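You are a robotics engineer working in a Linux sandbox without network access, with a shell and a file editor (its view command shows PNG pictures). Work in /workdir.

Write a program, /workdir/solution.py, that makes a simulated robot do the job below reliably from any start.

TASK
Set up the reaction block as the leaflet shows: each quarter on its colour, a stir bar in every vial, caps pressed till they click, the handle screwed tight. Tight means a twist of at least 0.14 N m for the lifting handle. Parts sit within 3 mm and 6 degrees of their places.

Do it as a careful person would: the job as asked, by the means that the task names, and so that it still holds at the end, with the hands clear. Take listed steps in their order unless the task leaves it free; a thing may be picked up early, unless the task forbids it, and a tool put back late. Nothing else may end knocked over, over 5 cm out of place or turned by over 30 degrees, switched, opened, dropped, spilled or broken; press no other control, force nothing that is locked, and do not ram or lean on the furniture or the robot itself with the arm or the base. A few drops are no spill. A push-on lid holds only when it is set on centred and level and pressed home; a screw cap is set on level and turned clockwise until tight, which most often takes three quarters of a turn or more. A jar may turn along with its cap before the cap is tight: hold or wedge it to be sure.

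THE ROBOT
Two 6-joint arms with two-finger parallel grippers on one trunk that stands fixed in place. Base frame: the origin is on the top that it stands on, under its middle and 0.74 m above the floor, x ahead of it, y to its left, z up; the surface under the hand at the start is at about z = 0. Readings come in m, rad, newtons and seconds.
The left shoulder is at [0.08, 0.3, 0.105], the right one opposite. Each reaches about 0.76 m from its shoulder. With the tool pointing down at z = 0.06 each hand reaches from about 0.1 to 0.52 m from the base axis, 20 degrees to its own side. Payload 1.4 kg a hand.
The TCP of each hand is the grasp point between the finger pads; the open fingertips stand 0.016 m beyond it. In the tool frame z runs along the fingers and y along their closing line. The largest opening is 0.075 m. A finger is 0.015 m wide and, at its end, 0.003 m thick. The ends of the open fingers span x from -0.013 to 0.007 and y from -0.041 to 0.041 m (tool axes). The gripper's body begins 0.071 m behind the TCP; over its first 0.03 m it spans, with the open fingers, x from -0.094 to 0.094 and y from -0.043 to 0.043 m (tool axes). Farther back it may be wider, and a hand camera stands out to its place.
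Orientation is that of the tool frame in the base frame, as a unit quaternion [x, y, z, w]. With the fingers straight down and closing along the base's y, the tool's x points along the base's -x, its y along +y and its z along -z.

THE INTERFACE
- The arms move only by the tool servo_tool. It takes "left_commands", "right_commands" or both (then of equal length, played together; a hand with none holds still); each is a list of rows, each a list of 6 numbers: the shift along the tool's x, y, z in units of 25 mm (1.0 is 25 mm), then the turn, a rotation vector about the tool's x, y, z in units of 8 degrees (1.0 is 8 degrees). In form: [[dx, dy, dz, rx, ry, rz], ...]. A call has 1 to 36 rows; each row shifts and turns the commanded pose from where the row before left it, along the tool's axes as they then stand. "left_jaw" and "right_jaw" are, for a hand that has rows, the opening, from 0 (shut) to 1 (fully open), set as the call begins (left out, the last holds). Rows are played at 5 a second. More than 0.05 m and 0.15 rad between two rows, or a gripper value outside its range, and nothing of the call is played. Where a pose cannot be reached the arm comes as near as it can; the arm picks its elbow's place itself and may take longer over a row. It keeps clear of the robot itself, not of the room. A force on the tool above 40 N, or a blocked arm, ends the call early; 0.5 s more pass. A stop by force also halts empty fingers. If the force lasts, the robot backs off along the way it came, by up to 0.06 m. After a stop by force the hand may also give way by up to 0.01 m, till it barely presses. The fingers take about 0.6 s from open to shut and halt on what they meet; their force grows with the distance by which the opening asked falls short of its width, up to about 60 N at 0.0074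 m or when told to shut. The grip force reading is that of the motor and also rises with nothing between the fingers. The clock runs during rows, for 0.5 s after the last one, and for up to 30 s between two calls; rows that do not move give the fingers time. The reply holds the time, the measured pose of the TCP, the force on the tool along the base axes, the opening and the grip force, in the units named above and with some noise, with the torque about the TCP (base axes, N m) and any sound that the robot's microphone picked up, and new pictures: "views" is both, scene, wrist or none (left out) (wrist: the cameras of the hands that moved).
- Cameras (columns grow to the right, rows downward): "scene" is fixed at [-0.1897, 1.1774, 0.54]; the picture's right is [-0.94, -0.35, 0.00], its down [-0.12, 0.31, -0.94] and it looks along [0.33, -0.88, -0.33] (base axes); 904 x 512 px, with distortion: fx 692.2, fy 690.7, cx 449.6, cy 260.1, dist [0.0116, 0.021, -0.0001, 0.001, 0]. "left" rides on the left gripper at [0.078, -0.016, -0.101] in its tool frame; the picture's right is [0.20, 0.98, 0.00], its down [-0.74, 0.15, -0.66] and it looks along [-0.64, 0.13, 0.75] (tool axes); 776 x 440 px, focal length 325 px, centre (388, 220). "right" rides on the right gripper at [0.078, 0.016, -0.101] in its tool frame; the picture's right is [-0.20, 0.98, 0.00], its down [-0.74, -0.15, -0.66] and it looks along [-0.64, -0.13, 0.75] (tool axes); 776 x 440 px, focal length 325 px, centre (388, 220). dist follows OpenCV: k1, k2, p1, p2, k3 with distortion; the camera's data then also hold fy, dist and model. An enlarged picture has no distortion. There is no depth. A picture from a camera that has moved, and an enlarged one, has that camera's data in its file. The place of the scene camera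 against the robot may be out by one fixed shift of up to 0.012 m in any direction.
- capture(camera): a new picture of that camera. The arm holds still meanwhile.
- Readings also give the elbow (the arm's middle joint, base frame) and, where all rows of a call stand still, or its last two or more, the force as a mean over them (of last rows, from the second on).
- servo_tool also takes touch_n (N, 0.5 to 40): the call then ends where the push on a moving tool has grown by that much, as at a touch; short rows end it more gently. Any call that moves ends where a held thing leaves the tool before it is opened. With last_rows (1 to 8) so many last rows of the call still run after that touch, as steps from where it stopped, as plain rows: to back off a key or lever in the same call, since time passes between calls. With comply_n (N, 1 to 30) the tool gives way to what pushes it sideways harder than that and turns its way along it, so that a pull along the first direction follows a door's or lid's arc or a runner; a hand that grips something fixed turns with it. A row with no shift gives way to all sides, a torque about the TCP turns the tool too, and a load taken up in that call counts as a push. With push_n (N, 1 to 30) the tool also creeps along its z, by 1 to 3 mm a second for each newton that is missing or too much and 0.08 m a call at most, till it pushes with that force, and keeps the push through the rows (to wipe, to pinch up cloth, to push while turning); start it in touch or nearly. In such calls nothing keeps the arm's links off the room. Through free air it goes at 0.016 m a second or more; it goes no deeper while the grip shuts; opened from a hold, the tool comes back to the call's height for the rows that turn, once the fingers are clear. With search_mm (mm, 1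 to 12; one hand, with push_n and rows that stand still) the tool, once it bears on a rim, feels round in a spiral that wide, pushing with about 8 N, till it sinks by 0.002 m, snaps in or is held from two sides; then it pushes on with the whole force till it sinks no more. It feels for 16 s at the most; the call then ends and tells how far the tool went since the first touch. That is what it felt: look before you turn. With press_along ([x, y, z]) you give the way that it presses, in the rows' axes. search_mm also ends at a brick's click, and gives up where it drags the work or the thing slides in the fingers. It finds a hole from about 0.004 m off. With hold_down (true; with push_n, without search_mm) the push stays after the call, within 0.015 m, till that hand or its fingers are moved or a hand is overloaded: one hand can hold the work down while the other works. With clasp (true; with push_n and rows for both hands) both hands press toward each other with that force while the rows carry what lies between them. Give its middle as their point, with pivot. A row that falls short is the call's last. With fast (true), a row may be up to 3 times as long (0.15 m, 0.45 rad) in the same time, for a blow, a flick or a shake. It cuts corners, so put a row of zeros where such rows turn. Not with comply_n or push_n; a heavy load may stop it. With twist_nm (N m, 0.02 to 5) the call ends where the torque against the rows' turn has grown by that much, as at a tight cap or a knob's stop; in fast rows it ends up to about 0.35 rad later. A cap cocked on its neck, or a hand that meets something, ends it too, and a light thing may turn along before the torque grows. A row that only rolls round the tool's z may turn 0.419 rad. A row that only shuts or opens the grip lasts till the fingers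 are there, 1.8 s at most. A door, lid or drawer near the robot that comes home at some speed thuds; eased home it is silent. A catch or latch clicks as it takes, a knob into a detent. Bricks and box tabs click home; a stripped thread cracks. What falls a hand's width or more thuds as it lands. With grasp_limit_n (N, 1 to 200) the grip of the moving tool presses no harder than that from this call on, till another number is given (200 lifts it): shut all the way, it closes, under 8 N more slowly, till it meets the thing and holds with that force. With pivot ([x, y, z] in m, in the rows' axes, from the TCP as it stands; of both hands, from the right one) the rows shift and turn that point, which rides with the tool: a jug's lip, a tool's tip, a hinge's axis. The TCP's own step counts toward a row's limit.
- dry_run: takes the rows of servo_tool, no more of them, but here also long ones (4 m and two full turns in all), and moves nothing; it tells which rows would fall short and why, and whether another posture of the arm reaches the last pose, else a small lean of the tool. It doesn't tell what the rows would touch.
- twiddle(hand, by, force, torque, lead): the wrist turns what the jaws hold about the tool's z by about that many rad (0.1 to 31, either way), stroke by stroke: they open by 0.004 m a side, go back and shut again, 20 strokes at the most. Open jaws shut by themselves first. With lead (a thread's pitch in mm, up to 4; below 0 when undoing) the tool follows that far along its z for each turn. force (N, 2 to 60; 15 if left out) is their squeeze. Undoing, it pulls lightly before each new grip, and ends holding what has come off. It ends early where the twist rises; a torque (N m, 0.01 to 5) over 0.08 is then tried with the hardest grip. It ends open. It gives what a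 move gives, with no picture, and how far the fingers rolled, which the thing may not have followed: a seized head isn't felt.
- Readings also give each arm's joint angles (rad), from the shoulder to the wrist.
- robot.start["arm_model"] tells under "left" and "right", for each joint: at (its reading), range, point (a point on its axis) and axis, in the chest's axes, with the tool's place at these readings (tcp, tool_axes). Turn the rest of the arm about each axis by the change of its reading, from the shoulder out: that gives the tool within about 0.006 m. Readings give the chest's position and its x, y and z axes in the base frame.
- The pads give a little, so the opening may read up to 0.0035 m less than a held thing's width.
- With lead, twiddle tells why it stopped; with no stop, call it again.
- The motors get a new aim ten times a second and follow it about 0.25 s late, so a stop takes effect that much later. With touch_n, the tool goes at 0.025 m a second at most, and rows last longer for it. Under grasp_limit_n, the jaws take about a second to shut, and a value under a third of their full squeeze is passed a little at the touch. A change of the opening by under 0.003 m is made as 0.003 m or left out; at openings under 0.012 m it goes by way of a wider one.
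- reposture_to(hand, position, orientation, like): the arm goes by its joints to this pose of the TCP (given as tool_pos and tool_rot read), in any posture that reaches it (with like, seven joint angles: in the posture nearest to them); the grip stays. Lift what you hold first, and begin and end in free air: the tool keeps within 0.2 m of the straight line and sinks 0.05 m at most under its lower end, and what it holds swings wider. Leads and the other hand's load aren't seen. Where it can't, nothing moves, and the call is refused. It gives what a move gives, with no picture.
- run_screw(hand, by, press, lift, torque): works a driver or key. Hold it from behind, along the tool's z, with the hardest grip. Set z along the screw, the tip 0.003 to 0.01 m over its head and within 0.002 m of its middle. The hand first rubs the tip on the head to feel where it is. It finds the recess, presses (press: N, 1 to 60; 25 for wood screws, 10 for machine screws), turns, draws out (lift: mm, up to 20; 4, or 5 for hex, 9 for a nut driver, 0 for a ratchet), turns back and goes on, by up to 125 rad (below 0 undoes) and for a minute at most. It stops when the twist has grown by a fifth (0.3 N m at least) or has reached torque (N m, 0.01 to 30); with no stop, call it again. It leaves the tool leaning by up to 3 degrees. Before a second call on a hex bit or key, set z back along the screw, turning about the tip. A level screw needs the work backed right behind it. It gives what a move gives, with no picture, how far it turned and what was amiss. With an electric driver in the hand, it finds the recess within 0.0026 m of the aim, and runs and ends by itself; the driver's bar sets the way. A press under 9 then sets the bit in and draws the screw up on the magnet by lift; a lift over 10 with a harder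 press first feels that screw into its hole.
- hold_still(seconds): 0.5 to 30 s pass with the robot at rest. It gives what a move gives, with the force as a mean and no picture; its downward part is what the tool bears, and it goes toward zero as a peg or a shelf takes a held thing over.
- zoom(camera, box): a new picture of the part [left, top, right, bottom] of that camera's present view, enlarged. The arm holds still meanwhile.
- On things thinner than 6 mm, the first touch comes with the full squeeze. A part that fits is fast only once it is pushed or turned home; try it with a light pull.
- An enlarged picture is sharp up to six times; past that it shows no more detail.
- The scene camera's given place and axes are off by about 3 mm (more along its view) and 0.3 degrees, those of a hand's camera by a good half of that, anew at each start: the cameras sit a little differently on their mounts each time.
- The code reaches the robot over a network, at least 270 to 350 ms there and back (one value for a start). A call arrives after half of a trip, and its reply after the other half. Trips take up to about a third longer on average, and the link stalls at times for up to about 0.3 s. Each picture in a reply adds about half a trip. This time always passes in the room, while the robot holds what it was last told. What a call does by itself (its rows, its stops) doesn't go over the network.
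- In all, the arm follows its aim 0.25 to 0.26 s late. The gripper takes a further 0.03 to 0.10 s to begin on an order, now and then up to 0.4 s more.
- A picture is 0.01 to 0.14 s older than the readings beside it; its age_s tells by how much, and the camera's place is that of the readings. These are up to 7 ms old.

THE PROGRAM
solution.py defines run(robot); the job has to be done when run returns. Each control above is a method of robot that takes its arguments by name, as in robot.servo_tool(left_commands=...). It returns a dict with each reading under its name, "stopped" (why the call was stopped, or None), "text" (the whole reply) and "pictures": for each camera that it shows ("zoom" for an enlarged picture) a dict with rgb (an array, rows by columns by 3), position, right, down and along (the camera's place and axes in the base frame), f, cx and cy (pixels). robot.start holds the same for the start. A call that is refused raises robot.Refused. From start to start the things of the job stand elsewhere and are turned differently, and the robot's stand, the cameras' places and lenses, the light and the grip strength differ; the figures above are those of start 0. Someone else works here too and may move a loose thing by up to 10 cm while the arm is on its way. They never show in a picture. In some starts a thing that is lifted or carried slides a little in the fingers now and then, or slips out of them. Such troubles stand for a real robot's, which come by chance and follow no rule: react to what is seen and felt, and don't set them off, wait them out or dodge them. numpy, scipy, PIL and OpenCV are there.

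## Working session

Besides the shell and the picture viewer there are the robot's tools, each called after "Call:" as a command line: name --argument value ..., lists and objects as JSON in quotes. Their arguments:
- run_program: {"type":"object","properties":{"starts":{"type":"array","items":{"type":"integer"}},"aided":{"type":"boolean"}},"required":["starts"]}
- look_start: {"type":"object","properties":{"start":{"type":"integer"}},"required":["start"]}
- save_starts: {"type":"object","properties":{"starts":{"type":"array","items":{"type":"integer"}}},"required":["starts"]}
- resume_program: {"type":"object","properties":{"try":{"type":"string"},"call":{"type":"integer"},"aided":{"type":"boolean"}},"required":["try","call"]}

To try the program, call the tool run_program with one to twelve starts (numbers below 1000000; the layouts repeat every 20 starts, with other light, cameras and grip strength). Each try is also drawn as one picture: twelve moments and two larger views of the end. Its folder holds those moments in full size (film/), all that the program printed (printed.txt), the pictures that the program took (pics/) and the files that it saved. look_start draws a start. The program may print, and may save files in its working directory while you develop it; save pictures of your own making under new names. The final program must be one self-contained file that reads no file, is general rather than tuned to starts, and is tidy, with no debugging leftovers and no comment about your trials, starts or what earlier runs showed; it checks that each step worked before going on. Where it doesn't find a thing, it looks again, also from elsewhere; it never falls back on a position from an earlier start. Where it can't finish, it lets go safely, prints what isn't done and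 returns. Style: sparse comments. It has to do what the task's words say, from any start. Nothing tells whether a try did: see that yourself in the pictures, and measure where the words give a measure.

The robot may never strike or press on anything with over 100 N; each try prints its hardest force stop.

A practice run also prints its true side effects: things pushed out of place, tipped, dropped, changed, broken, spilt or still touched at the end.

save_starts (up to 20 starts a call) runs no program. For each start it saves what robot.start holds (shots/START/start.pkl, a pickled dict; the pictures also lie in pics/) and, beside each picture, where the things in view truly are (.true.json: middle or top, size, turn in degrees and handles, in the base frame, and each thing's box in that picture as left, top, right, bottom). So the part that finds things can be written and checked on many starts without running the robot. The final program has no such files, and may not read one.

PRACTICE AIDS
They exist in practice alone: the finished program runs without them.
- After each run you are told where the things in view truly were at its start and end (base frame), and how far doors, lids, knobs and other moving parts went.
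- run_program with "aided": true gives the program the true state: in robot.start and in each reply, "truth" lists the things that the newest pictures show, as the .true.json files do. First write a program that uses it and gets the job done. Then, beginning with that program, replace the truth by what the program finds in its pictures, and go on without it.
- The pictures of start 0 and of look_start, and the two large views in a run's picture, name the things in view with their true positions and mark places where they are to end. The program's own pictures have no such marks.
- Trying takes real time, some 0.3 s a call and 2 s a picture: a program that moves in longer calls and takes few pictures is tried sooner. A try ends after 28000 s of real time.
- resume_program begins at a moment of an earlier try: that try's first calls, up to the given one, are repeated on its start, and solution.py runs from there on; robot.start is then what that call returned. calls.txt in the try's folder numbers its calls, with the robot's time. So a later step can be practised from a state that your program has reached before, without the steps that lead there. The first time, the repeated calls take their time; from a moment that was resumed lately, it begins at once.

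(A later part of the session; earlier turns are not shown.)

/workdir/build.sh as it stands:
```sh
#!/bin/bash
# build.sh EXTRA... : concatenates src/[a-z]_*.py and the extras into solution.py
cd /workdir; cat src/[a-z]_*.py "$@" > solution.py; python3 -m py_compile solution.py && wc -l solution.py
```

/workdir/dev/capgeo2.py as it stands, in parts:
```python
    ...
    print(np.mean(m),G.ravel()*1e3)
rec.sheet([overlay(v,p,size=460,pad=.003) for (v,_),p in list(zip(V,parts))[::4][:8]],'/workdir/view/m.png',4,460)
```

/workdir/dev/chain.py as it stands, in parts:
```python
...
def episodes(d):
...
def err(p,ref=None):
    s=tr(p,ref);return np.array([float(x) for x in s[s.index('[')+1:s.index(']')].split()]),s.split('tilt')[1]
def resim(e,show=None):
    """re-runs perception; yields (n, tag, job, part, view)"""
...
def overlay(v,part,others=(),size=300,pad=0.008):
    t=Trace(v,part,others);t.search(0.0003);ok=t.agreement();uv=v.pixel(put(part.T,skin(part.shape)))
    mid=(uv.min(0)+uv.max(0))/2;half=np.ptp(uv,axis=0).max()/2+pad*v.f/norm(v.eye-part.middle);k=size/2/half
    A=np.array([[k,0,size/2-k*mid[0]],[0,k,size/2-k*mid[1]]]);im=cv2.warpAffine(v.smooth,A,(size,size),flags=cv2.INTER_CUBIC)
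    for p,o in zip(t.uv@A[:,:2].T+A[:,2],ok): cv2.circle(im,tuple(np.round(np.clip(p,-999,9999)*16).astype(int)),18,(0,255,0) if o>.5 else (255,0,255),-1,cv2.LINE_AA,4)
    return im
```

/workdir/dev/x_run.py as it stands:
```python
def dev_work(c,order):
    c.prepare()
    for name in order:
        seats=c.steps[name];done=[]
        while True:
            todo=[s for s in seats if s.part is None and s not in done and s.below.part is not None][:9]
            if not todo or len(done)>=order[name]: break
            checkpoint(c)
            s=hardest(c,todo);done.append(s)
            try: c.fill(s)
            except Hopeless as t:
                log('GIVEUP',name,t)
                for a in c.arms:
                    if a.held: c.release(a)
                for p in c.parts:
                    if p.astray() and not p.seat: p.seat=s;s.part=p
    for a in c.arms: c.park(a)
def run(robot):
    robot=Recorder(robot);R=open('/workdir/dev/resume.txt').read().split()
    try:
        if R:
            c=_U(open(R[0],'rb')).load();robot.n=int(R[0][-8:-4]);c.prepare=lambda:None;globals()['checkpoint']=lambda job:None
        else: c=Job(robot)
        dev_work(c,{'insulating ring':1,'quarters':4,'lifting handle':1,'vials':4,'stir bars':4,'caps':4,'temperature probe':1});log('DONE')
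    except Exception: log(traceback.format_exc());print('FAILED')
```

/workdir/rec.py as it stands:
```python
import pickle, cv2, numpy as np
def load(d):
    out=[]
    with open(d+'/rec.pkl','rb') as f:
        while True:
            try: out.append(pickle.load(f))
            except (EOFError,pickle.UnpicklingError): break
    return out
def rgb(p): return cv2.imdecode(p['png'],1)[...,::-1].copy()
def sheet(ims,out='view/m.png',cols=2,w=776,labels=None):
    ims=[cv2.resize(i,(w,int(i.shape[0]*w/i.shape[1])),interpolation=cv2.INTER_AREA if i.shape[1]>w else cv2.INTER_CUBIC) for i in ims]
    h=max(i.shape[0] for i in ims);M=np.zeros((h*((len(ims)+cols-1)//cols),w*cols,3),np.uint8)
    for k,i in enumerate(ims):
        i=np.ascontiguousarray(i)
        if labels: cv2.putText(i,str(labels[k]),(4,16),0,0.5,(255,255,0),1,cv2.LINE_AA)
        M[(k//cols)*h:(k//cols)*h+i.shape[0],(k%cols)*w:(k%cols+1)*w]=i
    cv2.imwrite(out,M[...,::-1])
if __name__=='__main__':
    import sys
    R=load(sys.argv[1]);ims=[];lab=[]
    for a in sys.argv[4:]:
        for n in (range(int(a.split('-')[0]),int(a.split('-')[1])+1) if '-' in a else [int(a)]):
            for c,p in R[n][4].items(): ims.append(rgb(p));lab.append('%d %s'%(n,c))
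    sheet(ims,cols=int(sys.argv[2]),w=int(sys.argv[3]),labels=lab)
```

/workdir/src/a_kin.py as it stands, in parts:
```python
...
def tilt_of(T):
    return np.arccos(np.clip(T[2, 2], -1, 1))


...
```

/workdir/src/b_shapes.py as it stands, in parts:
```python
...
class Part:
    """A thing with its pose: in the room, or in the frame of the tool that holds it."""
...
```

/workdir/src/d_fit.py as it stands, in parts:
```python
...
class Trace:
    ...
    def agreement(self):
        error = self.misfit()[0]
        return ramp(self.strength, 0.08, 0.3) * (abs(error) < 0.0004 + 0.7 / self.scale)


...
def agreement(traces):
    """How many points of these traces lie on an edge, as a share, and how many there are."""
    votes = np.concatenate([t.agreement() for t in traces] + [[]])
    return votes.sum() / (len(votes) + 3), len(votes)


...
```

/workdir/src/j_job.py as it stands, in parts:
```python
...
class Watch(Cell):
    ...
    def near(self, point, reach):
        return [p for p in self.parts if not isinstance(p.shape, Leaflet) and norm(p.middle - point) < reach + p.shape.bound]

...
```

```bash
cd /workdir; sed -n 1,290p src/j_job.py
```

```text
class Moved(Trouble):
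    pass


class Hopeless(Exception):
    pass


def postures(part):
    """Poses from which to fit a resting part, how far it may lean off each, and their weights. A cap may lie aslant on a board's edge."""
    if not isinstance(part.shape, Cap) or part.T[2, 2] < 0.85:
        return [(part.T, None, 1)]
    leaning = lambda v: pose(part.middle, turn(v)) @ pose(-part.shape.middle)
    return [(leaning(0 * EZ), DEG, 1.06), (part.T, None, 1)] + [(leaning(v), None, 1) for v in heading(np.arange(5) * 72 * DEG) * 17 * DEG]


class Watch(Cell):
    """Keeps track of the parts: on the table, in the hand and on the holder."""

    def near(self, point, reach):
        return [p for p in self.parts if not isinstance(p.shape, Leaflet) and norm(p.middle - point) < reach + p.shape.bound]

    def stack(self):
        return [self.stirrer] + [seat.part for seats in self.steps.values() for seat in seats if seat.part]

    def marks(self):
        return [p for p in self.stack() if not isinstance(p.shape, Bar)]

    def places(self, centre=None, reach=9):
        P = FLOOR_GRID + 0.003 * EZ
        P = P[(P[:, 0] > 0.09) & (radius(P - (0 if centre is None else centre)) < reach)]
        return P[self.distance(P[:, None] + 0.01 * EZ, [p for p in self.parts[2:] if not p.seat], -1) > 0.004]

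    def take_stock(self, views):
        places = self.places()
        for shape in self.shapes:
            missing = shape.count - sum(p.shape is shape for p in self.parts)
            if missing:
                self.parts += detect(shape, views, [p for p in self.parts if not isinstance(p.shape, Leaflet)], places)[:missing]

    def inspect(self, arm, part, earlier=()):
        """Measures a part that is at rest, and the hand against it."""
        view, before = self.look(arm, part.middle + barrel(part.shape.bound + 0.015, [-0.01 * EZ, 0.01 * EZ])), part.T
        views, others, fits = [*earlier, view], [p for p in self.near(part.middle, 0.12) if p is not part], []
        loose = np.array([0.0006, 0.12 * DEG]) * (1 + 1.5 * norm(views[0].joints[0] - arm.q))
        for T, lean, bonus in postures(part):
            for v in views:
                v.place(v.expected)
            part.T = part.expected = T
            part.doubt = part.resting_doubt(0.01, lean)
            part.T = shifted(T, best_shift(views[:1], [part], others, 0.014, np.eye(3)[:2], 29)[0])
            if earlier:
                view.nudge(np.r_[-best_shift([view], [part], others, 0.01, view.cam[:3, :2].T)[0], 0, 0, 0])
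            adjust(views, [part], others, 0.003, loose)
            fits.append((closeness(views) * bonus, part.T, view.cam, agreement(view.traces)[0]))
        _, part.T, cam, match = max(fits, key=lambda fit: fit[0])
        part.expected, part.fits = None, fits
        view.place(cam)
        log('inspect', type(part.shape).__name__, match, change(before, part.T) * 1e3, tr(part))
        shot(view, 'inspect')
        if match < 0.42:
            part.T = before
            self.seek(arm, part)
            raise Moved("a part was not where it had been")
        arm.align(view)
        return view

    def seek(self, arm, part, fell=False):
        """Looks for a part round where it was last seen. One that is not found is struck off the list."""
        views, centre, found = [self.look(arm)], part.middle * [1, 1, 0], None
        others = [p for p in self.near(centre, 0.3) if p is not part]
        for k in range(3):
            q, eyes = self.viewpoints(arm, centre, (0.26, 0.3, 0.34), 0.025, 0.11)
            if not len(q):
                break
            novelty = norm(eyes[:, None] - [v.eye for v in views]).min(1).clip(0, 0.1) - 0.03 * self.dimness(eyes, centre + 0.03 * EZ, [part])
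            for goal in q[np.argsort(0.02 * norm(q - arm.angles) - novelty)[:3]]:
                with contextlib.suppress(Trouble):
                    self.travel(arm, goal)
                    views.append(self.look(arm))
                    break
            if not fell or part.shape.paint == "label":
                found = next(iter(detect(part.shape, views, others, self.places(centre, 0.14))), None)
            if k and not found and part.shape.paint != "label":
                found = fallen(part.shape, views, others, centre)
            log('seek', k, found and (found.middle, np.degrees(tilt_of(found.T)), round(found.match, 2)), REC.truth(found or part))
            shot(views[-1], 'seek')
            if found:
                part.T = found.T
                return True
        self.parts.remove(part)
        return False

    def doubt_grip(self, part, loose=1):
        tool, sway = part.holder.tool, min(part.shape.sway * loose, 6 * DEG)
        doubt = np.diag(np.array([0.002 * loose, 0.001, 0.003 * loose, sway / 2, sway, sway / 2]) ** 2)
        part.doubt = moved_doubt(doubt, tool[:3, :3], part.T[:3, 3] - put(tool, 0.008 * EZ))

    def check_grip(self, view, part, others=()):
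        """Measures the part in the hand. If it fits badly, tries whether it has slid and turned between the pads."""
        if isinstance(part.shape, Bar):
            part.match = part.points = 0
            return
        start, arm = part.local, part.holder
        self.doubt_grip(part)
        adjust([view], [part], others, 0.003)
        best = part.match * part.points * 1.15 + 2, part.match, part.local if part.match > 0.4 else start, part.expected
        if part.match < 0.66 and part.points > 15:
            tries = []
            for angle in np.array([0, -5, 5, -10, 10, -16, 16, -23, 23, -30, 30]) * DEG:
                part.local = pose(0.008 * EZ, about(1, angle)) @ pose(-0.008 * EZ) @ start
                part.T = shifted(part.T, best_shift([view], [part], others, 0.009, arm.tool[:3, [0, 2]].T)[0])
                part.expected = part.local
                self.doubt_grip(part, 2)
                adjust([view], [part], others, 0.002)
                tries.append(round(part.match, 2))
                if part.match > max(0.6, best[1] + 0.03 + 0.1 * abs(angle)) and part.match * part.points > best[0]:
                    best = part.match * part.points * 0.9, part.match, part.local, part.local
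            log('SLID?', tries, best[1], change(start, best[2]) * 1e3)
        _, part.match, part.local, part.expected = best
        arm.used = arm.used.moved_to(inv(part.local))

    def align(self, view, reach, loose=()):
        """Measures the hand's camera against what is on the holder, and with that some loose parts."""
        marks, arm = self.marks(), view.arm
        before, load = {p: p.local for p in [*marks, *loose]}, [arm.held] if arm.held else []
        if reach > 0.004:
            view.nudge(np.r_[-best_shift([view], marks, load, 2 * reach)[0], 0, 0, 0])
        adjust([view], [*marks, *loose], load, min(reach, 0.004), (reach * 0.7, 0.4 * DEG))
        match, count = agreement(t for t in view.traces if t.part in marks)
        log('align', match, count, 'cam', change(arm.tool, view.tool) * 1e3)
        if match < 0.4:
            shot(view, 'lost')
            for p, local in before.items():
                p.local = local
            self.follow_holder(arm)
            raise Moved("the holder was not where it had been")
        for p in marks[1:]:
            p.seat.confine()
        arm.align(view)

    def look_at_seat(self, arm, seat, part, wide=False):
        if wide or seat.below.part is self.stirrer:
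            around = put(self.stirrer.T, RIM * EZ) + barrel(0.08, [0 * EZ])
        else:
            around = put(seat.T, seat.entry * EZ) + barrel(0.045, [0 * EZ])
        return self.look(arm, np.vstack([around, put(part.T, skin(part.shape))]))

    def register(self, arm, seat, reach, wide=False):
        """Measures the seat and the part in the hand in one picture."""
        view, before = self.look_at_seat(arm, seat, arm.held, wide), arm.held.local
        self.align(view, reach)
        traces = view.traces
        self.check_grip(view, arm.held, self.marks())
        view.traces = view.traces + traces
        log('held', arm.held.match, arm.held.points, change(before, arm.held.local) * 1e3, tr(arm.held, seat.below.part))
        shot(view, 'register')

    def follow_holder(self, arm):
        """Looks whether the stirrer has been pushed, and if so where to."""
        centre, stack, marks, load = self.stirrer.T, self.stack(), self.marks(), [arm.held] if arm.held else []
        arm.drift, before, fits = np.zeros(6), {p: p.T for p in stack}, []
        self.withdraw(arm)
        view = self.look_down(arm, put(centre, RIM * EZ), 0.2, stack)
        for T in (centre, holder_guess(view, centre, [p.shape.paint for p in stack])):
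            view.update()
            cam = view.cam
            for p in stack:
                p.T = T @ inv(centre) @ before[p]
            view.nudge(np.r_[-best_shift([view], marks, load, 0.012)[0], 0, 0, 0])
            adjust([view], marks, load, 0.004, (0.005, 1.5 * DEG))
            fits.append((agreement(view.traces)[0] + 0.08 * (T is centre), cam @ inv(view.cam) @ self.stirrer.T))
        match, T = max(fits, key=lambda fit: fit[0])
        T = pose(put(T, RIM * EZ) * [1, 1, 0] + centre[2, 3] * EZ, about(2, yaw_of(T)))
        log('follow holder', [round(f[0], 2) for f in fits], change(centre, T) * 1e3)
        shot(view, 'follow')
        for p in stack:
            p.T = (T @ inv(centre) if match > 0.58 else np.eye(4)) @ before[p]

    def sits(self, view, seat, part):
        """Measures a part that has been let go. Tells whether it rests in its seat."""
        start, fits = shifted(part.T, (seat.T - part.T)[2, 3] * EZ), []
        part.T, part.doubt = start, doubts(0.0015, 2.5 * DEG, part.shape.spin, 0.003)
        self.align(view, 0.004, [part])
        fits.append((part.match + 0.08, part.points, part.T))
        for lean in [0 * EZ, *heading(np.arange(4) * np.pi / 2) * 5 * DEG] if part.match < 0.8 else []:
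            part.T, part.doubt = nudged(start, np.r_[0.004 * EZ, lean]), doubts(0.003, 5 * DEG, part.shape.spin, 0.003)
            adjust([view], [part], self.marks(), 0.003, (0.0002, 0.05 * DEG))
            fits.append((part.match, part.points, part.T))
        part.match, part.points, part.T = max(fits, key=lambda fit: fit[0])
        off = inv(seat.T) @ part.T
        log('verify', off[:3, 3] * 1e3, np.degrees([tilt_of(off), yaw_of(off)]), [round(f[0], 2) for f in fits], part.points, REC.truth(part))
        shot(view, 'verify')
        low, level = (0.002, 3 * DEG) if isinstance(part.shape, (Ring, Quarter)) else (0.003, 5.5 * DEG)
        return part.match > 0.5 and part.points > 20 and off[2, 3] < low and tilt_of(off) < level and radius(off[:3, 3]) < 0.003

    def verify(self, arm, seat, part):
        if self.sits(self.look_at_seat(arm, seat, part), seat, part):
            return
        if self.sits(self.look_down(arm, put(seat.T, seat.entry * EZ), part.shape.bound + 0.03, [part]), seat, part):
            return
        if part.match < 0.5:
            self.seek(arm, part, True)
        raise Trouble("a part did not come to rest in its seat")

    def floor_contrast(self, view, vial):
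        """How uneven the vial's floor looks through its mouth."""
        P = grid(np.arange(-10, 11) * 1e-3, np.arange(-10, 11) * 1e-3, [0.004])
        eye = put(inv(vial.T), view.eye)
        P = put(vial.T, P[(radius(P) < 0.0095) & (radius(P + (eye - P) * (Vial.height - 0.004) / eye[2]) < 0.0115)])
        P = P[view.open_at(view.pixel(P)) & ~hidden(P, view.eye, [(p.shape, p.T) for p in self.marks() if isinstance(p.shape, Handle)])]
        light = tones(view.sample(view.pixel(P), cv2.GaussianBlur(view.smooth, (0, 0), view.f / 800)))[:, 0]
        log('floor points', len(P), np.degrees(np.arccos(unit(eye)[2])))
        return np.ptp(np.percentile(light, [4, 96])) if len(P) > 60 else 0.0

    def verify_bar(self, arm, seat, part):
        """Looks into the vial, and round about if it seems empty."""
        vial = seat.below.part
        part.T = vial.T @ pose(0.005 * EZ)
        view = self.look_down(arm, part.middle, 0.04, [vial, part])
        self.align(view, 0.005)
        contrast = self.floor_contrast(view, vial)
        log('bar', contrast, REC.truth(part))
        shot(view, 'bar')
        if contrast < 0.2:
            if self.seek(arm, part, True):
                raise Trouble("a stir bar missed its vial")
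            self.parts.append(part)


class Job(Watch):
    def prepare(self):
        self.survey()
        self.find_stirrer()
        self.learn_arms()
        self.parts.append(find_leaflet(self.views, self.stirrer) or Part(Leaflet(), pose(self.stirrer.T[:3, 3] + 0.14 * EX)))
        self.steps = leaflet_steps(self.stirrer)
        shapes = dict.fromkeys(seat.shape for seats in self.steps.values() for seat in seats)
        self.shapes = sorted(shapes, key=lambda shape: (shape.paint == "label", isinstance(shape, (Probe, Bar))))
        self.take_stock(self.views)
        self.level = level_map(self.views, [p for p in self.parts if p.shape.paint != "label" and p is not self.parts[1]])
        for part in self.parts:
            if isinstance(part.shape, (Probe, Handle)):
                self.fixtures.append(Part(Post(0.006, 0.03 if isinstance(part.shape, Probe) else 0.014), pose(part.T[:3, 3])))
            log('found', type(part.shape).__name__, part.middle * 1e3, np.degrees(tilt_of(part.T)))
        self.ground = 0.012

    def take(self, part, move):
        arm, grip, shape, tcp = move.arm, move.grip, part.shape, np.zeros(3)
        arm.drift, start, twist, rise = np.zeros(6), part.middle, inv(part.T) @ move.source, source(part).rise
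        grasp = lambda back: shifted(part.T @ twist @ grip.T, (part.T @ twist)[:3, :3] @ grip.back * back)
        arm.aim = grasp(0)
        views = [self.inspect(arm, part)] if self.approach(arm, grasp(HOVER), part.middle, grip.opening) else []
        self.travel(arm, inverse(arm.base, grasp(HOVER)), grip.opening)
        self.inspect(arm, part, views)
        if norm(start - part.middle) > 0.015:
            raise Moved("a part had shifted")
        arm.glide(grasp(0.022))
        arm.settle(grasp(0.022), within=0.0015)
        arm.glide(grasp(0), 0.008, free=False)
        miss = arm.miss(grasp(0), tcp)
        if norm(miss) < 0.006:
            arm.settle(grasp(0), within=0.0016, tries=2)
        off = put(inv(arm.tool), grasp(0)[:3, 3])
        log('at grasp', miss * 1e3, arm.miss(grasp(0), tcp) * 1e3, arm.wrench)
        if norm(off) < 0.004:
            arm.grip(0, grasp_limit_n=shape.squeeze)
            log('gap', arm.gap, grip.width)
        if not -0.0045 < arm.gap - grip.width < 0.003:
            arm.grip(grip.opening)
            arm.glide(grasp(HOVER))
            raise Trouble("the grip failed")
        part.T = arm.tool @ pose(off * [1, 0, 1]) @ inv(grip.T)
        part.hand_to(arm)
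        arm.held, arm.held_gap, arm.used, part.tried = part, arm.gap, grip, None
        arm.glide(shifted(arm.tool, rise * (part.T[:3, 2] if isinstance(shape, Probe) and part.T[2, 2] > 0.9 else EZ)))

    def release(self, arm):
        part, grip = arm.held, arm.used
        back = part.T[:3, :3] @ grip.back
        part.hand_to(None)
        arm.held = None
        arm.grip(grip.opening)
        arm.glide(shifted(arm.tool, back * HOVER))

    def holding(self, arm, station):
        """The best pose for the part in the hand at that station."""
        cost, poses = rate(self, arm, arm.held, station, [arm.used])
        if not np.isfinite(cost[0]):
            raise Trouble("the place is out of reach with this grip")
```

```bash
cd /workdir; sed -n 290,560p src/j_job.py; cat dev/chain.py
```

```text
            raise Trouble("the place is out of reach with this grip")
        arm.aim = poses[0] @ arm.used.T
        return poses[0]

    def weigh_up(self, arm):
        view = self.look(arm, arm.held.middle + barrel(arm.held.shape.bound + 0.015, [-0.01 * EZ, 0.01 * EZ]))
        self.check_grip(view, arm.held, [p for p in self.near(arm.held.middle, 0.1) if p is not arm.held])
        log('in hand', arm.held.match, arm.held.points, tr(arm.held))
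        shot(view, 'in hand')

    def put_down(self, arm, station):
        part, T = arm.held, self.holding(arm, station)
        self.travel(arm, inverse(arm.base, shifted(T, station.rise * EZ) @ inv(part.local)))
        self.weigh_up(arm)
        T = self.holding(arm, station)
        self.travel(arm, inverse(arm.base, shifted(T, station.rise * EZ) @ inv(part.local)))
        arm.glide(shifted(T, 0.008 * EZ) @ inv(part.local))
        for depth in (0.003, 0.006, 0.009):
            goal = shifted(T, -depth * EZ) @ inv(part.local)
            arm.glide(goal, 0.004, free=False)
            log('put down', depth, arm.miss(goal, np.zeros(3)) * 1e3, arm.wrench)
            if arm.miss(goal, np.zeros(3))[2] > 0.003:
                break
        arm.relax()
        self.release(arm)
        if part.T[2, 2] > 0.9 and not isinstance(part.shape, Bar):
            part.T = pose(part.T[:3, 3] * [1, 1, 0] + station.floor * EZ, about(2, yaw_of(part.T)))

    def empty(self, arm):
        """Puts down what the hand holds."""
        part = arm.held
        spots = self.free_spots([part])
        stations = rests(part.shape, spots, 0) + rests(part.shape, spots, 180) * (not isinstance(part.shape, Bar))
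        costs = [rate(self, arm, part, s, [arm.used])[0][0] + 9 * ramp(s.poses[0, 2, 2], 1, 0.9) for s in stations]
        if not np.isfinite(min(costs, default=np.inf)):
            raise Trouble("there is no place to put a part down")
        self.put_down(arm, stations[np.argmin(costs)])

    def recover(self, arm):
        """Looks for the part that the hand has lost."""
        part = arm.held
        part.hand_to(None)
        arm.held = None
        log('LOST', type(part.shape).__name__, part.middle * 1e3)
        part.T = shifted(part.T, min(0, 0.003 - underside(part.shape, part.T)) * EZ)
        arm.grip(arm.used.opening)
        self.withdraw(arm)
        self.seek(arm, part, True)

    def line_up(self, arm, seat):
        """Brings the part in the hand over its seat. Returns the tool's pose for each height of the part above that."""
        part, station = arm.held, seat.station()
        spin = pose(part.shape.bias * EX) @ inv(seat.T) @ (self.first_stroke if isinstance(seat.shape, Handle) else self.holding)(arm, station)
        over = lambda height: shifted(seat.T @ spin, height * EZ) @ inv(part.local)
        planned = over(station.rise)
        if self.approach(arm, planned, put(self.stirrer.T, RIM * EZ)):
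            self.register(arm, seat, 0.006, True)
        for k, height in enumerate([station.rise] + [seat.entry + 0.004] * 3):
            if norm(change(planned, over(station.rise)) / np.repeat([0.012, 7 * DEG], 3)) > 1:
                raise Moved("the part slid in the fingers")
            if not k:
                self.travel(arm, inverse(arm.base, over(height)))
            arm.settle(over(height), part.local[:3, 3], 0.0015, 2)
            before = arm.miss(over(height), part.local[:3, 3])
            self.register(arm, seat, 0.002 if k else 0.005)
            miss = arm.miss(over(height), part.local[:3, 3])
            log('line up', k, miss * 1e3, np.degrees(change(arm.tool, over(height))[3:]))
            if k and norm(miss - before) < 0.001:
                break
        arm.settle(over(height), part.local[:3, 3], 0.0007, 5)
        return over

    def sink(self, arm, over, height, push=0):
        """Lowers the part to that height, and stirs it about if it catches. Returns the height that it has got to."""
        reached = lambda: arm.miss(over(0), arm.held.local[:3, 3])[2]
        arm.glide(over(height), 0.005, free=False, push=push)
        for size in (0.0015, 0.003):
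            log('sink', height, arm.miss(over(0), arm.held.local[:3, 3]) * 1e3, arm.wrench)
            if reached() > height + 0.003:
                ring = heading(np.arange(13) * np.pi / 4) * size * ramp(np.arange(13), 12, 9)[:, None]
                path = inverse(arm.base, np.array([shifted(over(reached()), d) for d in ring]))
                arm.follow(path, 0.004, free=False, push=min((reached() - height) / 0.003, 2.5))
                arm.glide(over(height), 0.005, free=False, push=push)
            else:
                break
        return reached()

    def lower(self, arm, seat, over):
        """Brings the part into the mouth of its seat, and on as far as the fingers can follow. Tells whether it is in."""
        shape, early, inside = seat.shape, arm.used.early, seat.entry - 0.003
        if isinstance(shape, Bar):
            arm.settle(over(0), arm.held.local[:3, 3])
            log('bar over', arm.miss(over(0), arm.held.local[:3, 3]) * 1e3)
            return norm(arm.miss(over(0), arm.held.local[:3, 3])) < 0.003
        height = self.sink(arm, over, max(seat.entry - shape.lead, early))
        if early + 0.002 < height < inside and shape.fall:
            height = self.sink(arm, over, early, 0.7)
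        log('lowered', height)
        return height < min(inside, shape.fall or 1)

    def enter(self, arm, seat):
        for attempt in range(9 if isinstance(seat.shape, (Handle, Probe)) else 4):
            try:
                over = self.line_up(arm, seat)
                if self.lower(arm, seat, over):
                    return over
                arm.glide(over(seat.station().rise), free=False)
                if attempt:
                    raise Trouble("a part caught on its seat")
            except Moved as moved:
                log('TROUBLE', moved)
            except Trouble as trouble:
                log('TROUBLE', trouble)
                arm.failed.append(arm.aim)
                self.withdraw(arm)
                self.weigh_up(arm)
        raise Trouble("a part did not go in")

    def insert(self, arm, seat):
        part, clicks = arm.held, self.clicks
        over = self.enter(arm, seat)
        axes, part.tried = over(0)[:3, :3], seat
        if isinstance(part.shape, Cap):
            self.press(arm, over, part.local[:3, 3], HELD_PRESS, clicks)
        elif isinstance(part.shape, Handle):
            self.screw(arm, over)
        elif not isinstance(part.shape, Bar):
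            arm.relax()
        self.release(arm)
        if isinstance(part.shape, Cap):
            self.thumb(arm, seat, part, axes, clicks)
        elif isinstance(part.shape, Bar):
            self.verify_bar(arm, seat, part)
        elif not isinstance(part.shape, Handle):
            self.verify(arm, seat, part)
        part.seat, seat.part = seat, part
        if not isinstance(part.shape, Bar):
            seat.confine()

    def press(self, arm, over, point, most, clicks):
        """Bears straight down, harder and harder till it clicks, and steers against the hand's sliding aside."""
        height = lambda: arm.miss(over(0), point)[2]
        steer = np.zeros(6)
        for force in (f for f in (4, 7, 10, 13, 16, 20, 24, 28) if f <= most):
            if self.clicks > clicks or height() < -0.009:
                break
            q = inverse(arm.base, over(height()))
            arm.bear(arm.motor_angles(q), arm.give(q, force * DOWN, point) + force * steer)
            steer += 0.6 * (inverse(arm.base, over(height())) - arm.angles) / max(force, 6)
            log('press', force, arm.miss(over(0), point) * 1e3, np.degrees(change(over(0), arm.tool)[3:]), arm.wrench, arm.gap)
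        arm.relax()

    def thumb(self, arm, seat, cap, axes, clicks):
        """Presses a cap that has not clicked yet with the tips of the shut fingers."""
        tip = np.array([0.001 - 0.006 * np.clip(axes[2, 0] / 0.1, -1, 1), 0, 0.016])
        over = lambda height: pose(put(cap.T, Cap.height * EZ) + height * EZ - axes @ tip, axes)
        for _ in range(3):
            if self.clicks > clicks:
                return
            self.verify(arm, seat, cap)
            self.travel(arm, inverse(arm.base, over(0.012)))
            arm.grip(0, grasp_limit_n=10)
            arm.settle(over(0.004), tip)
            arm.glide(over(0), 0.004, free=False)
            self.press(arm, over, tip, 28, clicks)
            arm.glide(shifted(over(0), -0.03 * axes[:, 2]), free=False)
            arm.grip(0.045)
        if self.clicks == clicks:
            raise Trouble("a cap did not click")

    def strokes(self, arm, T, local):
        """Turns of the handle, running clockwise, over the widest range that is free."""
        angles = np.arange(180, -181, -5) * DEG
        tools = T @ pose(R=about(2, angles)) @ inv(local)
        q = inverse(arm.base, tools)
        good = (arm.leeway(q) > 0.04) & (abs(q[:, 4]) < 0.7)
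        good[good] = self.clearance(arm, q[good], arm.used.opening, skip=[arm.held]) > 0.004
        runs = [list(run) for ok, run in itertools.groupby(range(len(q)), good.__getitem__) if ok]
        return angles[min(runs, key=lambda run: abs(np.array(run) - 36).min())] if runs else angles[36:37]

    def first_stroke(self, arm, station):
        T = self.holding(arm, station)
        angles = self.strokes(arm, T, arm.held.local)
        station.poses = T @ pose(R=about(2, angles[angles < max(61 * DEG, angles[-1] + DEG)][:6]))
        return self.holding(arm, station)

    def screw(self, arm, over):
        """Turns the handle, stroke by stroke, till the twist stops it twice running, the second time with a fresh grip."""
        local, T = arm.held.local, over(0) @ arm.held.local
        angles = self.strokes(arm, T, local)
        turned = lambda: yaw_of(inv(T) @ arm.held.T)
        path = lambda angles: inverse(arm.base, shifted(T, 0.002 * EZ) @ pose(R=about(2, angles)) @ inv(local))
        stroke, total, stalls = angles[angles < max(1e-3, angles[-1] + DEG)][:28], 0, 0
        log('strokes', np.degrees(angles[[0, -1]]), arm.held.T[:3, 3] * 1e3)
        while total < 50 and stalls < 5:
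            arm.follow(path(stroke), 0.012 if stalls else 0.025, free=False, push=1, twist_nm=0.2)
            gain = stroke[0] - turned()
            stalls = ((stalls if gain < 20 * DEG else 0) + 1) * ("torque" in (arm.stopped or ""))
            total += max(gain, 0.3)
            log('stroke', total / 2 / np.pi, np.degrees(gain), (arm.held.T - T)[:3, 3] * 1e3, arm.wrench, arm.gap)
            if stalls > 1 and total > 5 * np.pi:
                return arm.relax()
            stroke = angles[max(0, abs(angles).argmin() - 8):][:28]
            arm.grip(arm.used.opening)
            arm.follow(path(np.linspace(turned(), stroke[0], 20)))
            arm.grip(0, grasp_limit_n=Handle.squeeze)
        self.release(arm)
        raise Hopeless("the handle jammed on its thread") if stalls else Trouble("the handle did not get tight")

    def fetch(self, seat):
        """Takes a part for the seat, and brings it there or to a place on the way."""
        loose = lambda: [p for p in self.parts if p.shape is seat.shape and not p.seat]
        if not loose():
            self.survey()
            self.take_stock(self.views)
        if not loose():
            raise Hopeless("a part was not found")
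        part, move = plan(self, [p for p in loose() if p.astray()] or loose(), seat.station())
        log('PLAN', type(seat.shape).__name__, seat.shape.paint, move.cost, move.arm.name, part.middle * 1e3, 'tilt', np.degrees(np.arccos(-move.grip.T[2, 2])),
            '' if move.station.final else 'relay', move.station.poses[0][:3, 3] * 1e3)
        if not np.isfinite(move.cost):
            raise Hopeless("a part is out of reach")
        self.take(part, move)
        if move.station.final:
            self.insert(move.arm, seat)
        else:
            self.put_down(move.arm, move.station)

    def fill(self, seat):
        failure = "a part could not be seated"
        for _ in range(12):
            holding = [arm for arm in self.arms if arm.held]
            try:
                try:
                    self.empty(*holding) if holding else self.fetch(seat)
                except Slipped:
                    self.recover(*[arm for arm in self.arms if arm.held])
            except Trouble as trouble:
                failure = trouble
                log('TROUBLE', trouble)
                for arm in self.arms:
                    if arm.aim is not None and not isinstance(trouble, Moved):
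                        arm.failed.append(arm.aim)
            for arm in self.arms:
                arm.aim = None
            if seat.part:
                return
        raise Hopeless(failure)

    def work(self):
        self.prepare()
        for name, seats in self.steps.items():
            while any(s.part is None for s in seats):
                checkpoint(self)
                self.fill(hardest(self, [s for s in seats if s.part is None]))
        for arm in self.arms:
            self.park(arm)


HELD_PRESS = 20
from rv import *
import os,re
np.set_printoptions(precision=1,suppress=True,linewidth=200)
class FakeREC(Recorder):
    def __init__(s): s.n=0;s.clock=0;s.true=[]
solution.REC=REC=FakeREC()
def episodes(d):
    out=[]
    for l in open(d+'/log.txt'):
        n=int(re.match(r'\[(\d+)',l)[1]) if l[0]=='[' else 0
        m=re.search(r'PLAN (\w+) ',l)
        if m: out.append(dict(d=d,kind=m[1],steps=[],plan=l))
        elif ' inspect ' in l: out[-1]['steps'].append((n,'inspect'))
        elif ' gap ' in l: out[-1]['steps'].append((n,'grip'))
        elif ' held ' in l and 'STOPPED' not in l: out[-1]['steps'].append((n,'register'))
        elif ' in hand ' in l: out[-1]['steps'].append((n,'weigh'))
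    return [e for e in out if e['steps']]
def look_state(d,n):
    c,extra=state(glob.glob(d+'/look/%04d_*.pkl'%n)[0]);return c,extra
def view_of(d,n,c):
    r=R(d)[n];arm=c.arms[r[2]['camera']=='right'];p=dict(next(iter(r[4].values())));p['rgb']=rec.rgb(p)
    REC.true=r[3].get('truth') or [];REC.n=n
    return View(p,arm)
def err(p,ref=None):
    s=tr(p,ref);return np.array([float(x) for x in s[s.index('[')+1:s.index(']')].split()]),s.split('tilt')[1]
def resim(e,show=None):
    """re-runs perception; yields (n, tag, job, part, view)"""
    d=e['d'];n0=e['steps'][0][0];c,extra=look_state(d,n0);part=extra['part'];arm=c.arms[R(d)[n0][2]['camera']=='right'];last=n0;views=[]
    c.seek=lambda *a:None;c.follow_holder=lambda *a:None
    for n,tag in e['steps']:
        for r in R(d)[last+1:n+1]:
            if 'left_tool_pos' in r[3]:
                for a in c.arms: a.read(r[3])
        last=n
        if tag=='grip':
            nxt=[k for k,t in e['steps'] if k>n]
            if not nxt: return
            o,x=look_state(d,nxt[0]);oa=o.arms[arm.side<0]
            if not oa.held: return
            grip=oa.used;cands=alike(part.shape,part.T);cands=cands[:,None]@(spins(1,10) if part.shape.symmetric else np.eye(4)[None]);cands=cands.reshape(-1,4,4)
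            G=cands@grip.T;G=G[norm((G-arm.tool)[:,:3,:3].reshape(-1,9)).argmin()]
            D=inv(arm.tool)@G;off=D[:3,3];pitch=turn_of(D[:3,:3])[1]
            part.T=arm.tool@pose(off*[1,0,1],about(1,pitch))@inv(grip.T);part.hand_to(arm);arm.held,arm.used=part,grip
            continue
        v=view_of(d,n,c);c.look=lambda *a,**k:v
        try:
            if tag=='inspect': views=[c.inspect(arm,part,views)]
            elif tag=='weigh': c.weigh_up(arm)
            else:
                o,x=look_state(d,n);seat=next(s for k in c.steps for s,t in zip(c.steps[k],o.steps[k]) if t is x['seat']);e['seat']=seat
                c.register(arm,seat,x['reach'])
        except Moved:
            yield n,'moved',c,part,v;return
        yield n,tag,c,part,v
def overlay(v,part,others=(),size=300,pad=0.008):
    t=Trace(v,part,others);t.search(0.0003);ok=t.agreement();uv=v.pixel(put(part.T,skin(part.shape)))
    mid=(uv.min(0)+uv.max(0))/2;half=np.ptp(uv,axis=0).max()/2+pad*v.f/norm(v.eye-part.middle);k=size/2/half
    A=np.array([[k,0,size/2-k*mid[0]],[0,k,size/2-k*mid[1]]]);im=cv2.warpAffine(v.smooth,A,(size,size),flags=cv2.INTER_CUBIC)
    for p,o in zip(t.uv@A[:,:2].T+A[:,2],ok): cv2.circle(im,tuple(np.round(np.clip(p,-999,9999)*16).astype(int)),18,(0,255,0) if o>.5 else (255,0,255),-1,cv2.LINE_AA,4)
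    return im
```

```bash
cd /workdir; cat dev/rv.py dev/state.py dev/held.py dev/fn.sh; ls runs | tail -5; ls runs/*015* -d; ls -d runs/015*/* | head -20; ls dev
```

```text
from state import *
import rec,glob,functools
solution.log=solution.shot=solution.dump=lambda *a:None
@functools.lru_cache(3)
def R(d): return rec.load(d)
def at(d,n,later=False):
    """job state from the checkpoint before (or after) call n, with the view of call n"""
    fs=sorted(glob.glob(d+'/state/*.pkl'));ks=[int(f[-8:-4]) for f in fs]
    k=min(k for k in ks if k>=n) if later else max(k for k in ks if k<n)
    c=state(fs[ks.index(k)])
    for r in R(d)[max(0,n-25):n+1]:
        if 'left_tool_pos' in r[3]:
            for a in c.arms: a.read(r[3])
    r=R(d)[n];arm=c.arms[r[2]['camera']=='right'];p=dict(next(iter(r[4].values())));p['rgb']=rec.rgb(p)
    return c,arm,View(p,arm),r[3].get('truth')
def draw(v,items,scale=1,im=None):
    im=cv2.resize(v.smooth,None,fx=scale,fy=scale,interpolation=cv2.INTER_CUBIC) if im is None else im
    for P,col in items:
        for uv in (v.pixel(P)+.5)*scale-.5: cv2.circle(im,tuple(np.round(np.clip(uv,-999,9999)*16).astype(int)),16,col,-1,cv2.LINE_AA,4)
    return im
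import sys; sys.path.insert(0,'/workdir'); sys.path.insert(0,'/workdir/dev')
import pickle, solution
from solution import *
def state(f): return solution._U(open(f,'rb')).load()
def light(d):
    import os, rec
    f=d+'/light.pkl'
    if not os.path.exists(f): pickle.dump([r[:4] for r in rec.load(d)],open(f,'wb'))
    return pickle.load(open(f,'rb'))
import re,sys,numpy as np,collections
np.set_printoptions(precision=1,suppress=True,linewidth=200)
run=sys.argv[1];import glob
out=collections.defaultdict(list)
num=lambda s:np.array([float(x) for x in s.split()])
for d in sorted(glob.glob(f'/workdir/runs/{run}_start*')):
    kind=None
    for l in open(d+'/log.txt'):
        m=re.search(r'PLAN (\w+) \w+ \S+ (\w+)',l)
        if m: kind=m[1];arm=m[2];tot=np.zeros(3);rec=None
        m=re.search(r'^\[(\d+).* held (\S+) (\d+) \[(.*?)\] TR \[(.*?)\]',l)
        if m: tot=tot+num(m[4])[:3];rec=(d.split('start')[1],int(m[1]),arm,float(m[2]),tot.copy(),num(m[5]))
        if ('sink' in l or 'bar over' in l) and rec: out[kind].append(rec);rec=None
for k,v in out.items():
    tot=np.array([r[4] for r in v]);e=np.array([r[5] for r in v]);ok=np.linalg.norm(e,axis=1)<9
    print(k,len(v),'shift mean',tot.mean(0),'sd',tot.std(0),'| err n',ok.sum(),'mean',e[ok].mean(0),'sd',e[ok].std(0),'match',np.percentile([r[3] for r in v],[5,50])*100)
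    if k in sys.argv[2:]:
        for r in v: print('   ',*r[:4],r[4],r[5] if np.linalg.norm(r[5])<9 else '')
show () 
{ 
    awk -v a=$2 -v b=$3 '{n=substr($1,2)+0; if(n>=a && n<=b) print}' runs/${RUN:-015}_start$1/log.txt | cut -c1-${4:-190}
}
015_start5
015_start6
015_start7
015_start8
015_start9
runs/015_start0
runs/015_start1
runs/015_start10
runs/015_start11
runs/015_start2
runs/015_start3
runs/015_start4
runs/015_start5
runs/015_start6
runs/015_start7
runs/015_start8
runs/015_start9
runs/015_start0/calls.txt
runs/015_start0/film
runs/015_start0/film.png
runs/015_start0/light.pkl
runs/015_start0/log.txt
runs/015_start0/look
runs/015_start0/pics
runs/015_start0/printed.txt
runs/015_start0/rec.pkl
runs/015_start0/shot
runs/015_start0/solution.py
runs/015_start0/state
runs/015_start1/calls.txt
runs/015_start1/film
runs/015_start1/film.png
runs/015_start1/light.pkl
runs/015_start1/log.txt
runs/015_start1/look
runs/015_start1/pics
runs/015_start1/printed.txt
cal1.pkl
cal1.py
cal2.py
calls.py
cap0.py
cap1.py
capgeo.py
capgeo2.py
carry.py
chain.py
cmd1.py
cmd2.py
common.py
cover.py
crops.py
data.py
dims.pkl
dims.py
dims2.py
dims3.py
find1.py
find2.py
fn.sh
green.py
held.py
holder_dims.py
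hviews.pkl
i1.py
joints.py
joints2.py
joints3.py
joints4.py
keys.py
kind.py
lead.py
lead2.py
level.py
low1.py
mosaic.py
near.py
plan1.py
plan2.py
replay.py
resume.txt
rv.py
short1.py
short2.py
show1.py
slides.py
sounds.py
state.py
steep.py
sync1.py
trim1.py
v2.py
v3.pkl
v3.py
v4.py
v5.py
v6.py
vial1.py
x_run.py
x_settle.py
x_survey.py
x_trim.py
```

```bash
cd /workdir; cat dev/replay.py; cat > dev/capt.py <<'E'
from chain import *
Part.expected=None
import time
kind=sys.argv[1]
for s in sys.argv[2:]:
    d='/workdir/runs/015_start'+s
    for e in episodes(d):
        if e['kind']!=kind: continue
        out=[];t0=time.process_time()
        try:
            for n,tag,c,p,v in resim(e):
                ref=e['seat'].below.part if tag=='register' else None
                x,t=err(p,ref)
                out.append('%d %s %s%s m%.2f'%(n,tag[:3],x,t,p.match if tag!='inspect' else agreement(v.traces)[0]))
        except Exception as ex:
            import traceback;out.append(traceback.format_exc()[-600:])
        print(s,' | '.join(out[:2]+out[-1:]),'cpu%.0f'%(time.process_time()-t0),flush=True)
E
./build.sh src/dbg.py dev/x_run.py; cd dev; timeout 550 python3 capt.py Cap 3 5 9 1
```

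```text
"""replay.py RUN starts... : replays the run with its own solution.py; saves the job state at each picture into look/"""
import sys,os,importlib.util,pickle
sys.path.insert(0,'/workdir');import rec
run=sys.argv[1]
for s in sys.argv[2:]:
    d=f'/workdir/runs/{run}_start{s}'
    spec=importlib.util.spec_from_file_location('solution',d+'/solution.py');S=importlib.util.module_from_spec(spec);sys.modules['solution']=S;spec.loader.exec_module(S)
    f=open(d+'/rec.pkl','rb');os.makedirs(d+'/look',exist_ok=True)
    def nxt():
        n,name,k,r,pics=pickle.load(f);r=dict(r);r['pictures']={c:dict(p,rgb=rec.rgb(p)) for c,p in pics.items()};return n,name,k,r
    class Fake(S.Recorder):
        def __init__(s):
            s.n=0;s.clock=0;s.start=nxt()[3];s.Refused=KeyError;S.REC=s
        def __getattr__(s,name):
            def g(**k):
                s.n,nm,kk,r=nxt()
                assert nm==name,(s.n,nm,name)
                if r.get('truth') and r['pictures']: s.true=r['truth']
                return r
            return g
    S.log=S.shot=S.checkpoint=lambda *a:None
    robot=Fake();c=S.Job(robot);look=S.Cell.look
    def spy(self,arm,points=None):
        v=look(self,arm,points)
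        if hasattr(self,'level'):
            fr=[x.function for x in __import__('inspect').stack()[1:3]];tag=fr[1] if fr[0] in('look_at_seat','look_down') else fr[0]
            keep=self.views,self.level;self.views,self.level=[],None
            caller=sys._getframe(2 if fr[0] in('look_at_seat','look_down') else 1).f_locals
            extra={k:caller[k] for k in('seat','part','reach') if k in caller}
            with open(d+'/look/%04d_%s.pkl'%(robot.n,tag),'wb') as o: S._P(o).dump((self,extra))
            self.views,self.level=keep
        return v
    S.Cell.look=spy
    try: S.dev_work(c,{'insulating ring':1,'quarters':4,'lifting handle':1,'vials':4,'stir bars':4,'caps':4,'temperature probe':1});print(s,'ok',robot.n,flush=True)
    except Exception as e: print(s,'diverged',robot.n,repr(e)[:100],flush=True)
2397 solution.py
3 562 ins [ 0.4 -1.6  1.7] 0/0 m0.82 | 564 ins [-0.  -1.5  0.9] 0/0 m0.82 | 579 reg [0.1 0.1 1.2] 4/2 m0.74 cpu3
3 595 ins [54.9 63.4  1. ] 0/15 m0.58 | 597 ins [54.1 63.5  0.6] 0/15 m0.63 | 611 reg [ 55.6   0.1 -21.8] 0/28 m0.54 cpu5
3 634 ins [ 48.8 368.6 123.9] 0/1 m0.76 | 636 ins [ 49.2 368.3 123.9] 0/1 m0.89 | 647 reg [  2.8  53.1 -12.6] 0/0 m0.58 cpu3
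3 669 ins [-116.1  292.1  126.7] 0/1 m0.53 | 671 ins [-115.5  291.6  127. ] 0/1 m0.51 | 682 reg [ 51.6  52.1 -10.3] 0/1 m0.84 cpu3
5 544 ins [ 97.9 103.1   2.5] 0/2 m0.86 | 546 ins [ 98.2 103.3   1.8] 0/0 m0.89 | 546 ins [ 98.2 103.3   1.8] 0/0 m0.89 cpu1
5 556 ins [-14.1 279.8   5.3] 0/1 m0.54 | 558 ins [-14.6 279.7   4.7] 0/2 m0.85 | 569 reg [ -20.  -141.  -135.4] 0/1 m0.46 cpu2
5 586 ins [108.7  99.8   1.9] 0/15 m0.86 | 597 reg [  35.  -140.6 -139. ] 0/2 m0.67 | 598 reg [  35.  -140.4 -139.1] 0/2 m0.69 cpu1
5 615 ins [ 96.1 287.8   4.5] 0/15 m0.62 | 617 ins [ 96.2 287.6   3.9] 0/15 m0.87 | 631 reg [ -18.7  -86.8 -137. ] 0/1 m0.81 cpu3
5 642 ins [-11.1  -8.4   4.4] 0/1 m0.62 | 644 ins [-10.6  -8.6   4.1] 0/1 m0.61 | 708 wei [-13.5  -7.2   2.1] 11/11 m0.79 cpu9
5 717 ins [-12.   -7.3   2. ] 0/1 m0.50 | 723 reg [-3.  -1.1  0.3] 5/4 m0.86 | 727 reg [-1.2 -0.6  0.5] 0/1 m0.81 cpu2
9 498 ins [-1.8  8.3  4.9] 0/0 m0.76 | 500 ins [-2.6  8.3  4.2] 0/1 m0.85 | 500 ins [-2.6  8.3  4.2] 0/1 m0.85 cpu1
9 506 ins [-2.5  9.   3.6] 0/0 m0.85 | 513 reg [-1.5  0.1  0.4] 12/11 m0.75 | 519 reg [ 0.7 -1.3  0.7] 5/6 m0.82 cpu2
9 532 ins [6.1 5.3 2.3] 18/18 m0.51 | 534 ins [6.  5.9 2. ] 18/17 m0.73 | 544 reg [ -2.2  53.5 -12.6] 0/2 m0.85 cpu2
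9 560 ins [2.4 8.5 2.4] 0/1 m0.60 | 562 ins [2.2 7.8 2.3] 0/1 m0.54 | 568 wei [-3.4  3.9  0.3] 1/0 m0.76 cpu1
9 578 ins [-2.5  6.7  0.3] 0/1 m0.86 | 584 reg [ 60.8  -7.  -64.7] 0/9 m0.84 | 602 reg [ 51.1  -1.9 -13.2] 0/1 m0.87 cpu3
9 619 ins [5.4 7.7 3.5] 0/1 m0.43 | 621 ins [5.6 7.9 3.3] 0/1 m0.41 | 632 reg [  0.7  51.5 -12.5] 0/1 m0.76 cpu2
1 522 ins [0.7 6.5 5.1] 0/1 m0.85 | 524 ins [1.  5.9 4.9] 0/1 m0.85 | 539 reg [-0.2 -0.6  1.1] 1/1 m0.74 cpu3
1 552 ins [5.8 7.2 2.7] 20/20 m0.86 | 559 reg [-0.   0.6 -0.1] 10/10 m0.74 | 608 reg [-0.2  0.4  0.4] 2/5 m0.76 cpu6
1 629 ins [4.1 7.5 5.5] 0/1 m0.54 | 635 wei [0.6 1.2 1.6] 2/1 m0.81 | 637 wei [0.6 0.5 0.4] 14/15 m0.81 cpu0
1 646 ins [ 0.9  1.7 -0.8] 0/2 m0.78 | 648 ins [ 1.2  1.4 -0.6] 0/1 m0.59 | 658 reg [-0.4  0.6  0.4] 0/1 m0.74 cpu2
```

```bash
cd /workdir/dev; cat > capv.py <<'E'
from chain import *
Part.expected=None
kind=sys.argv[1];ims=[]
for a in sys.argv[2:]:
    s,ns=a.split(':');ns=[int(x) for x in ns.split(',')]
    d='/workdir/runs/015_start'+s
    for e in episodes(d):
        if e['kind']!=kind or not any(n in ns for n,_ in e['steps']): continue
        for n,tag,c,p,v in resim(e):
            if n in ns:
                im=overlay(v,p,[q for q in c.near(p.middle,0.1) if q is not p],size=320)
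                cv2.putText(im,'%s/%d %.2f t%.0f'%(s,n,p.match if tag!='inspect' else agreement(v.traces)[0],np.degrees(tilt_of(p.T))),(3,14),0,.5,(0,0,255),1);ims.append(im)
            if n>=max(ns): break
while len(ims)%4: ims.append(ims[0]*0)
cv2.imwrite('/workdir/view/m.png',np.vstack([np.hstack(ims[i:i+4]) for i in range(0,len(ims),4)])[...,::-1])
E
timeout 550 python3 capv.py Cap 9:619,621,562 5:717,644,569 3:671,597,611,647 1:629,648
```

```text
(no output)
```

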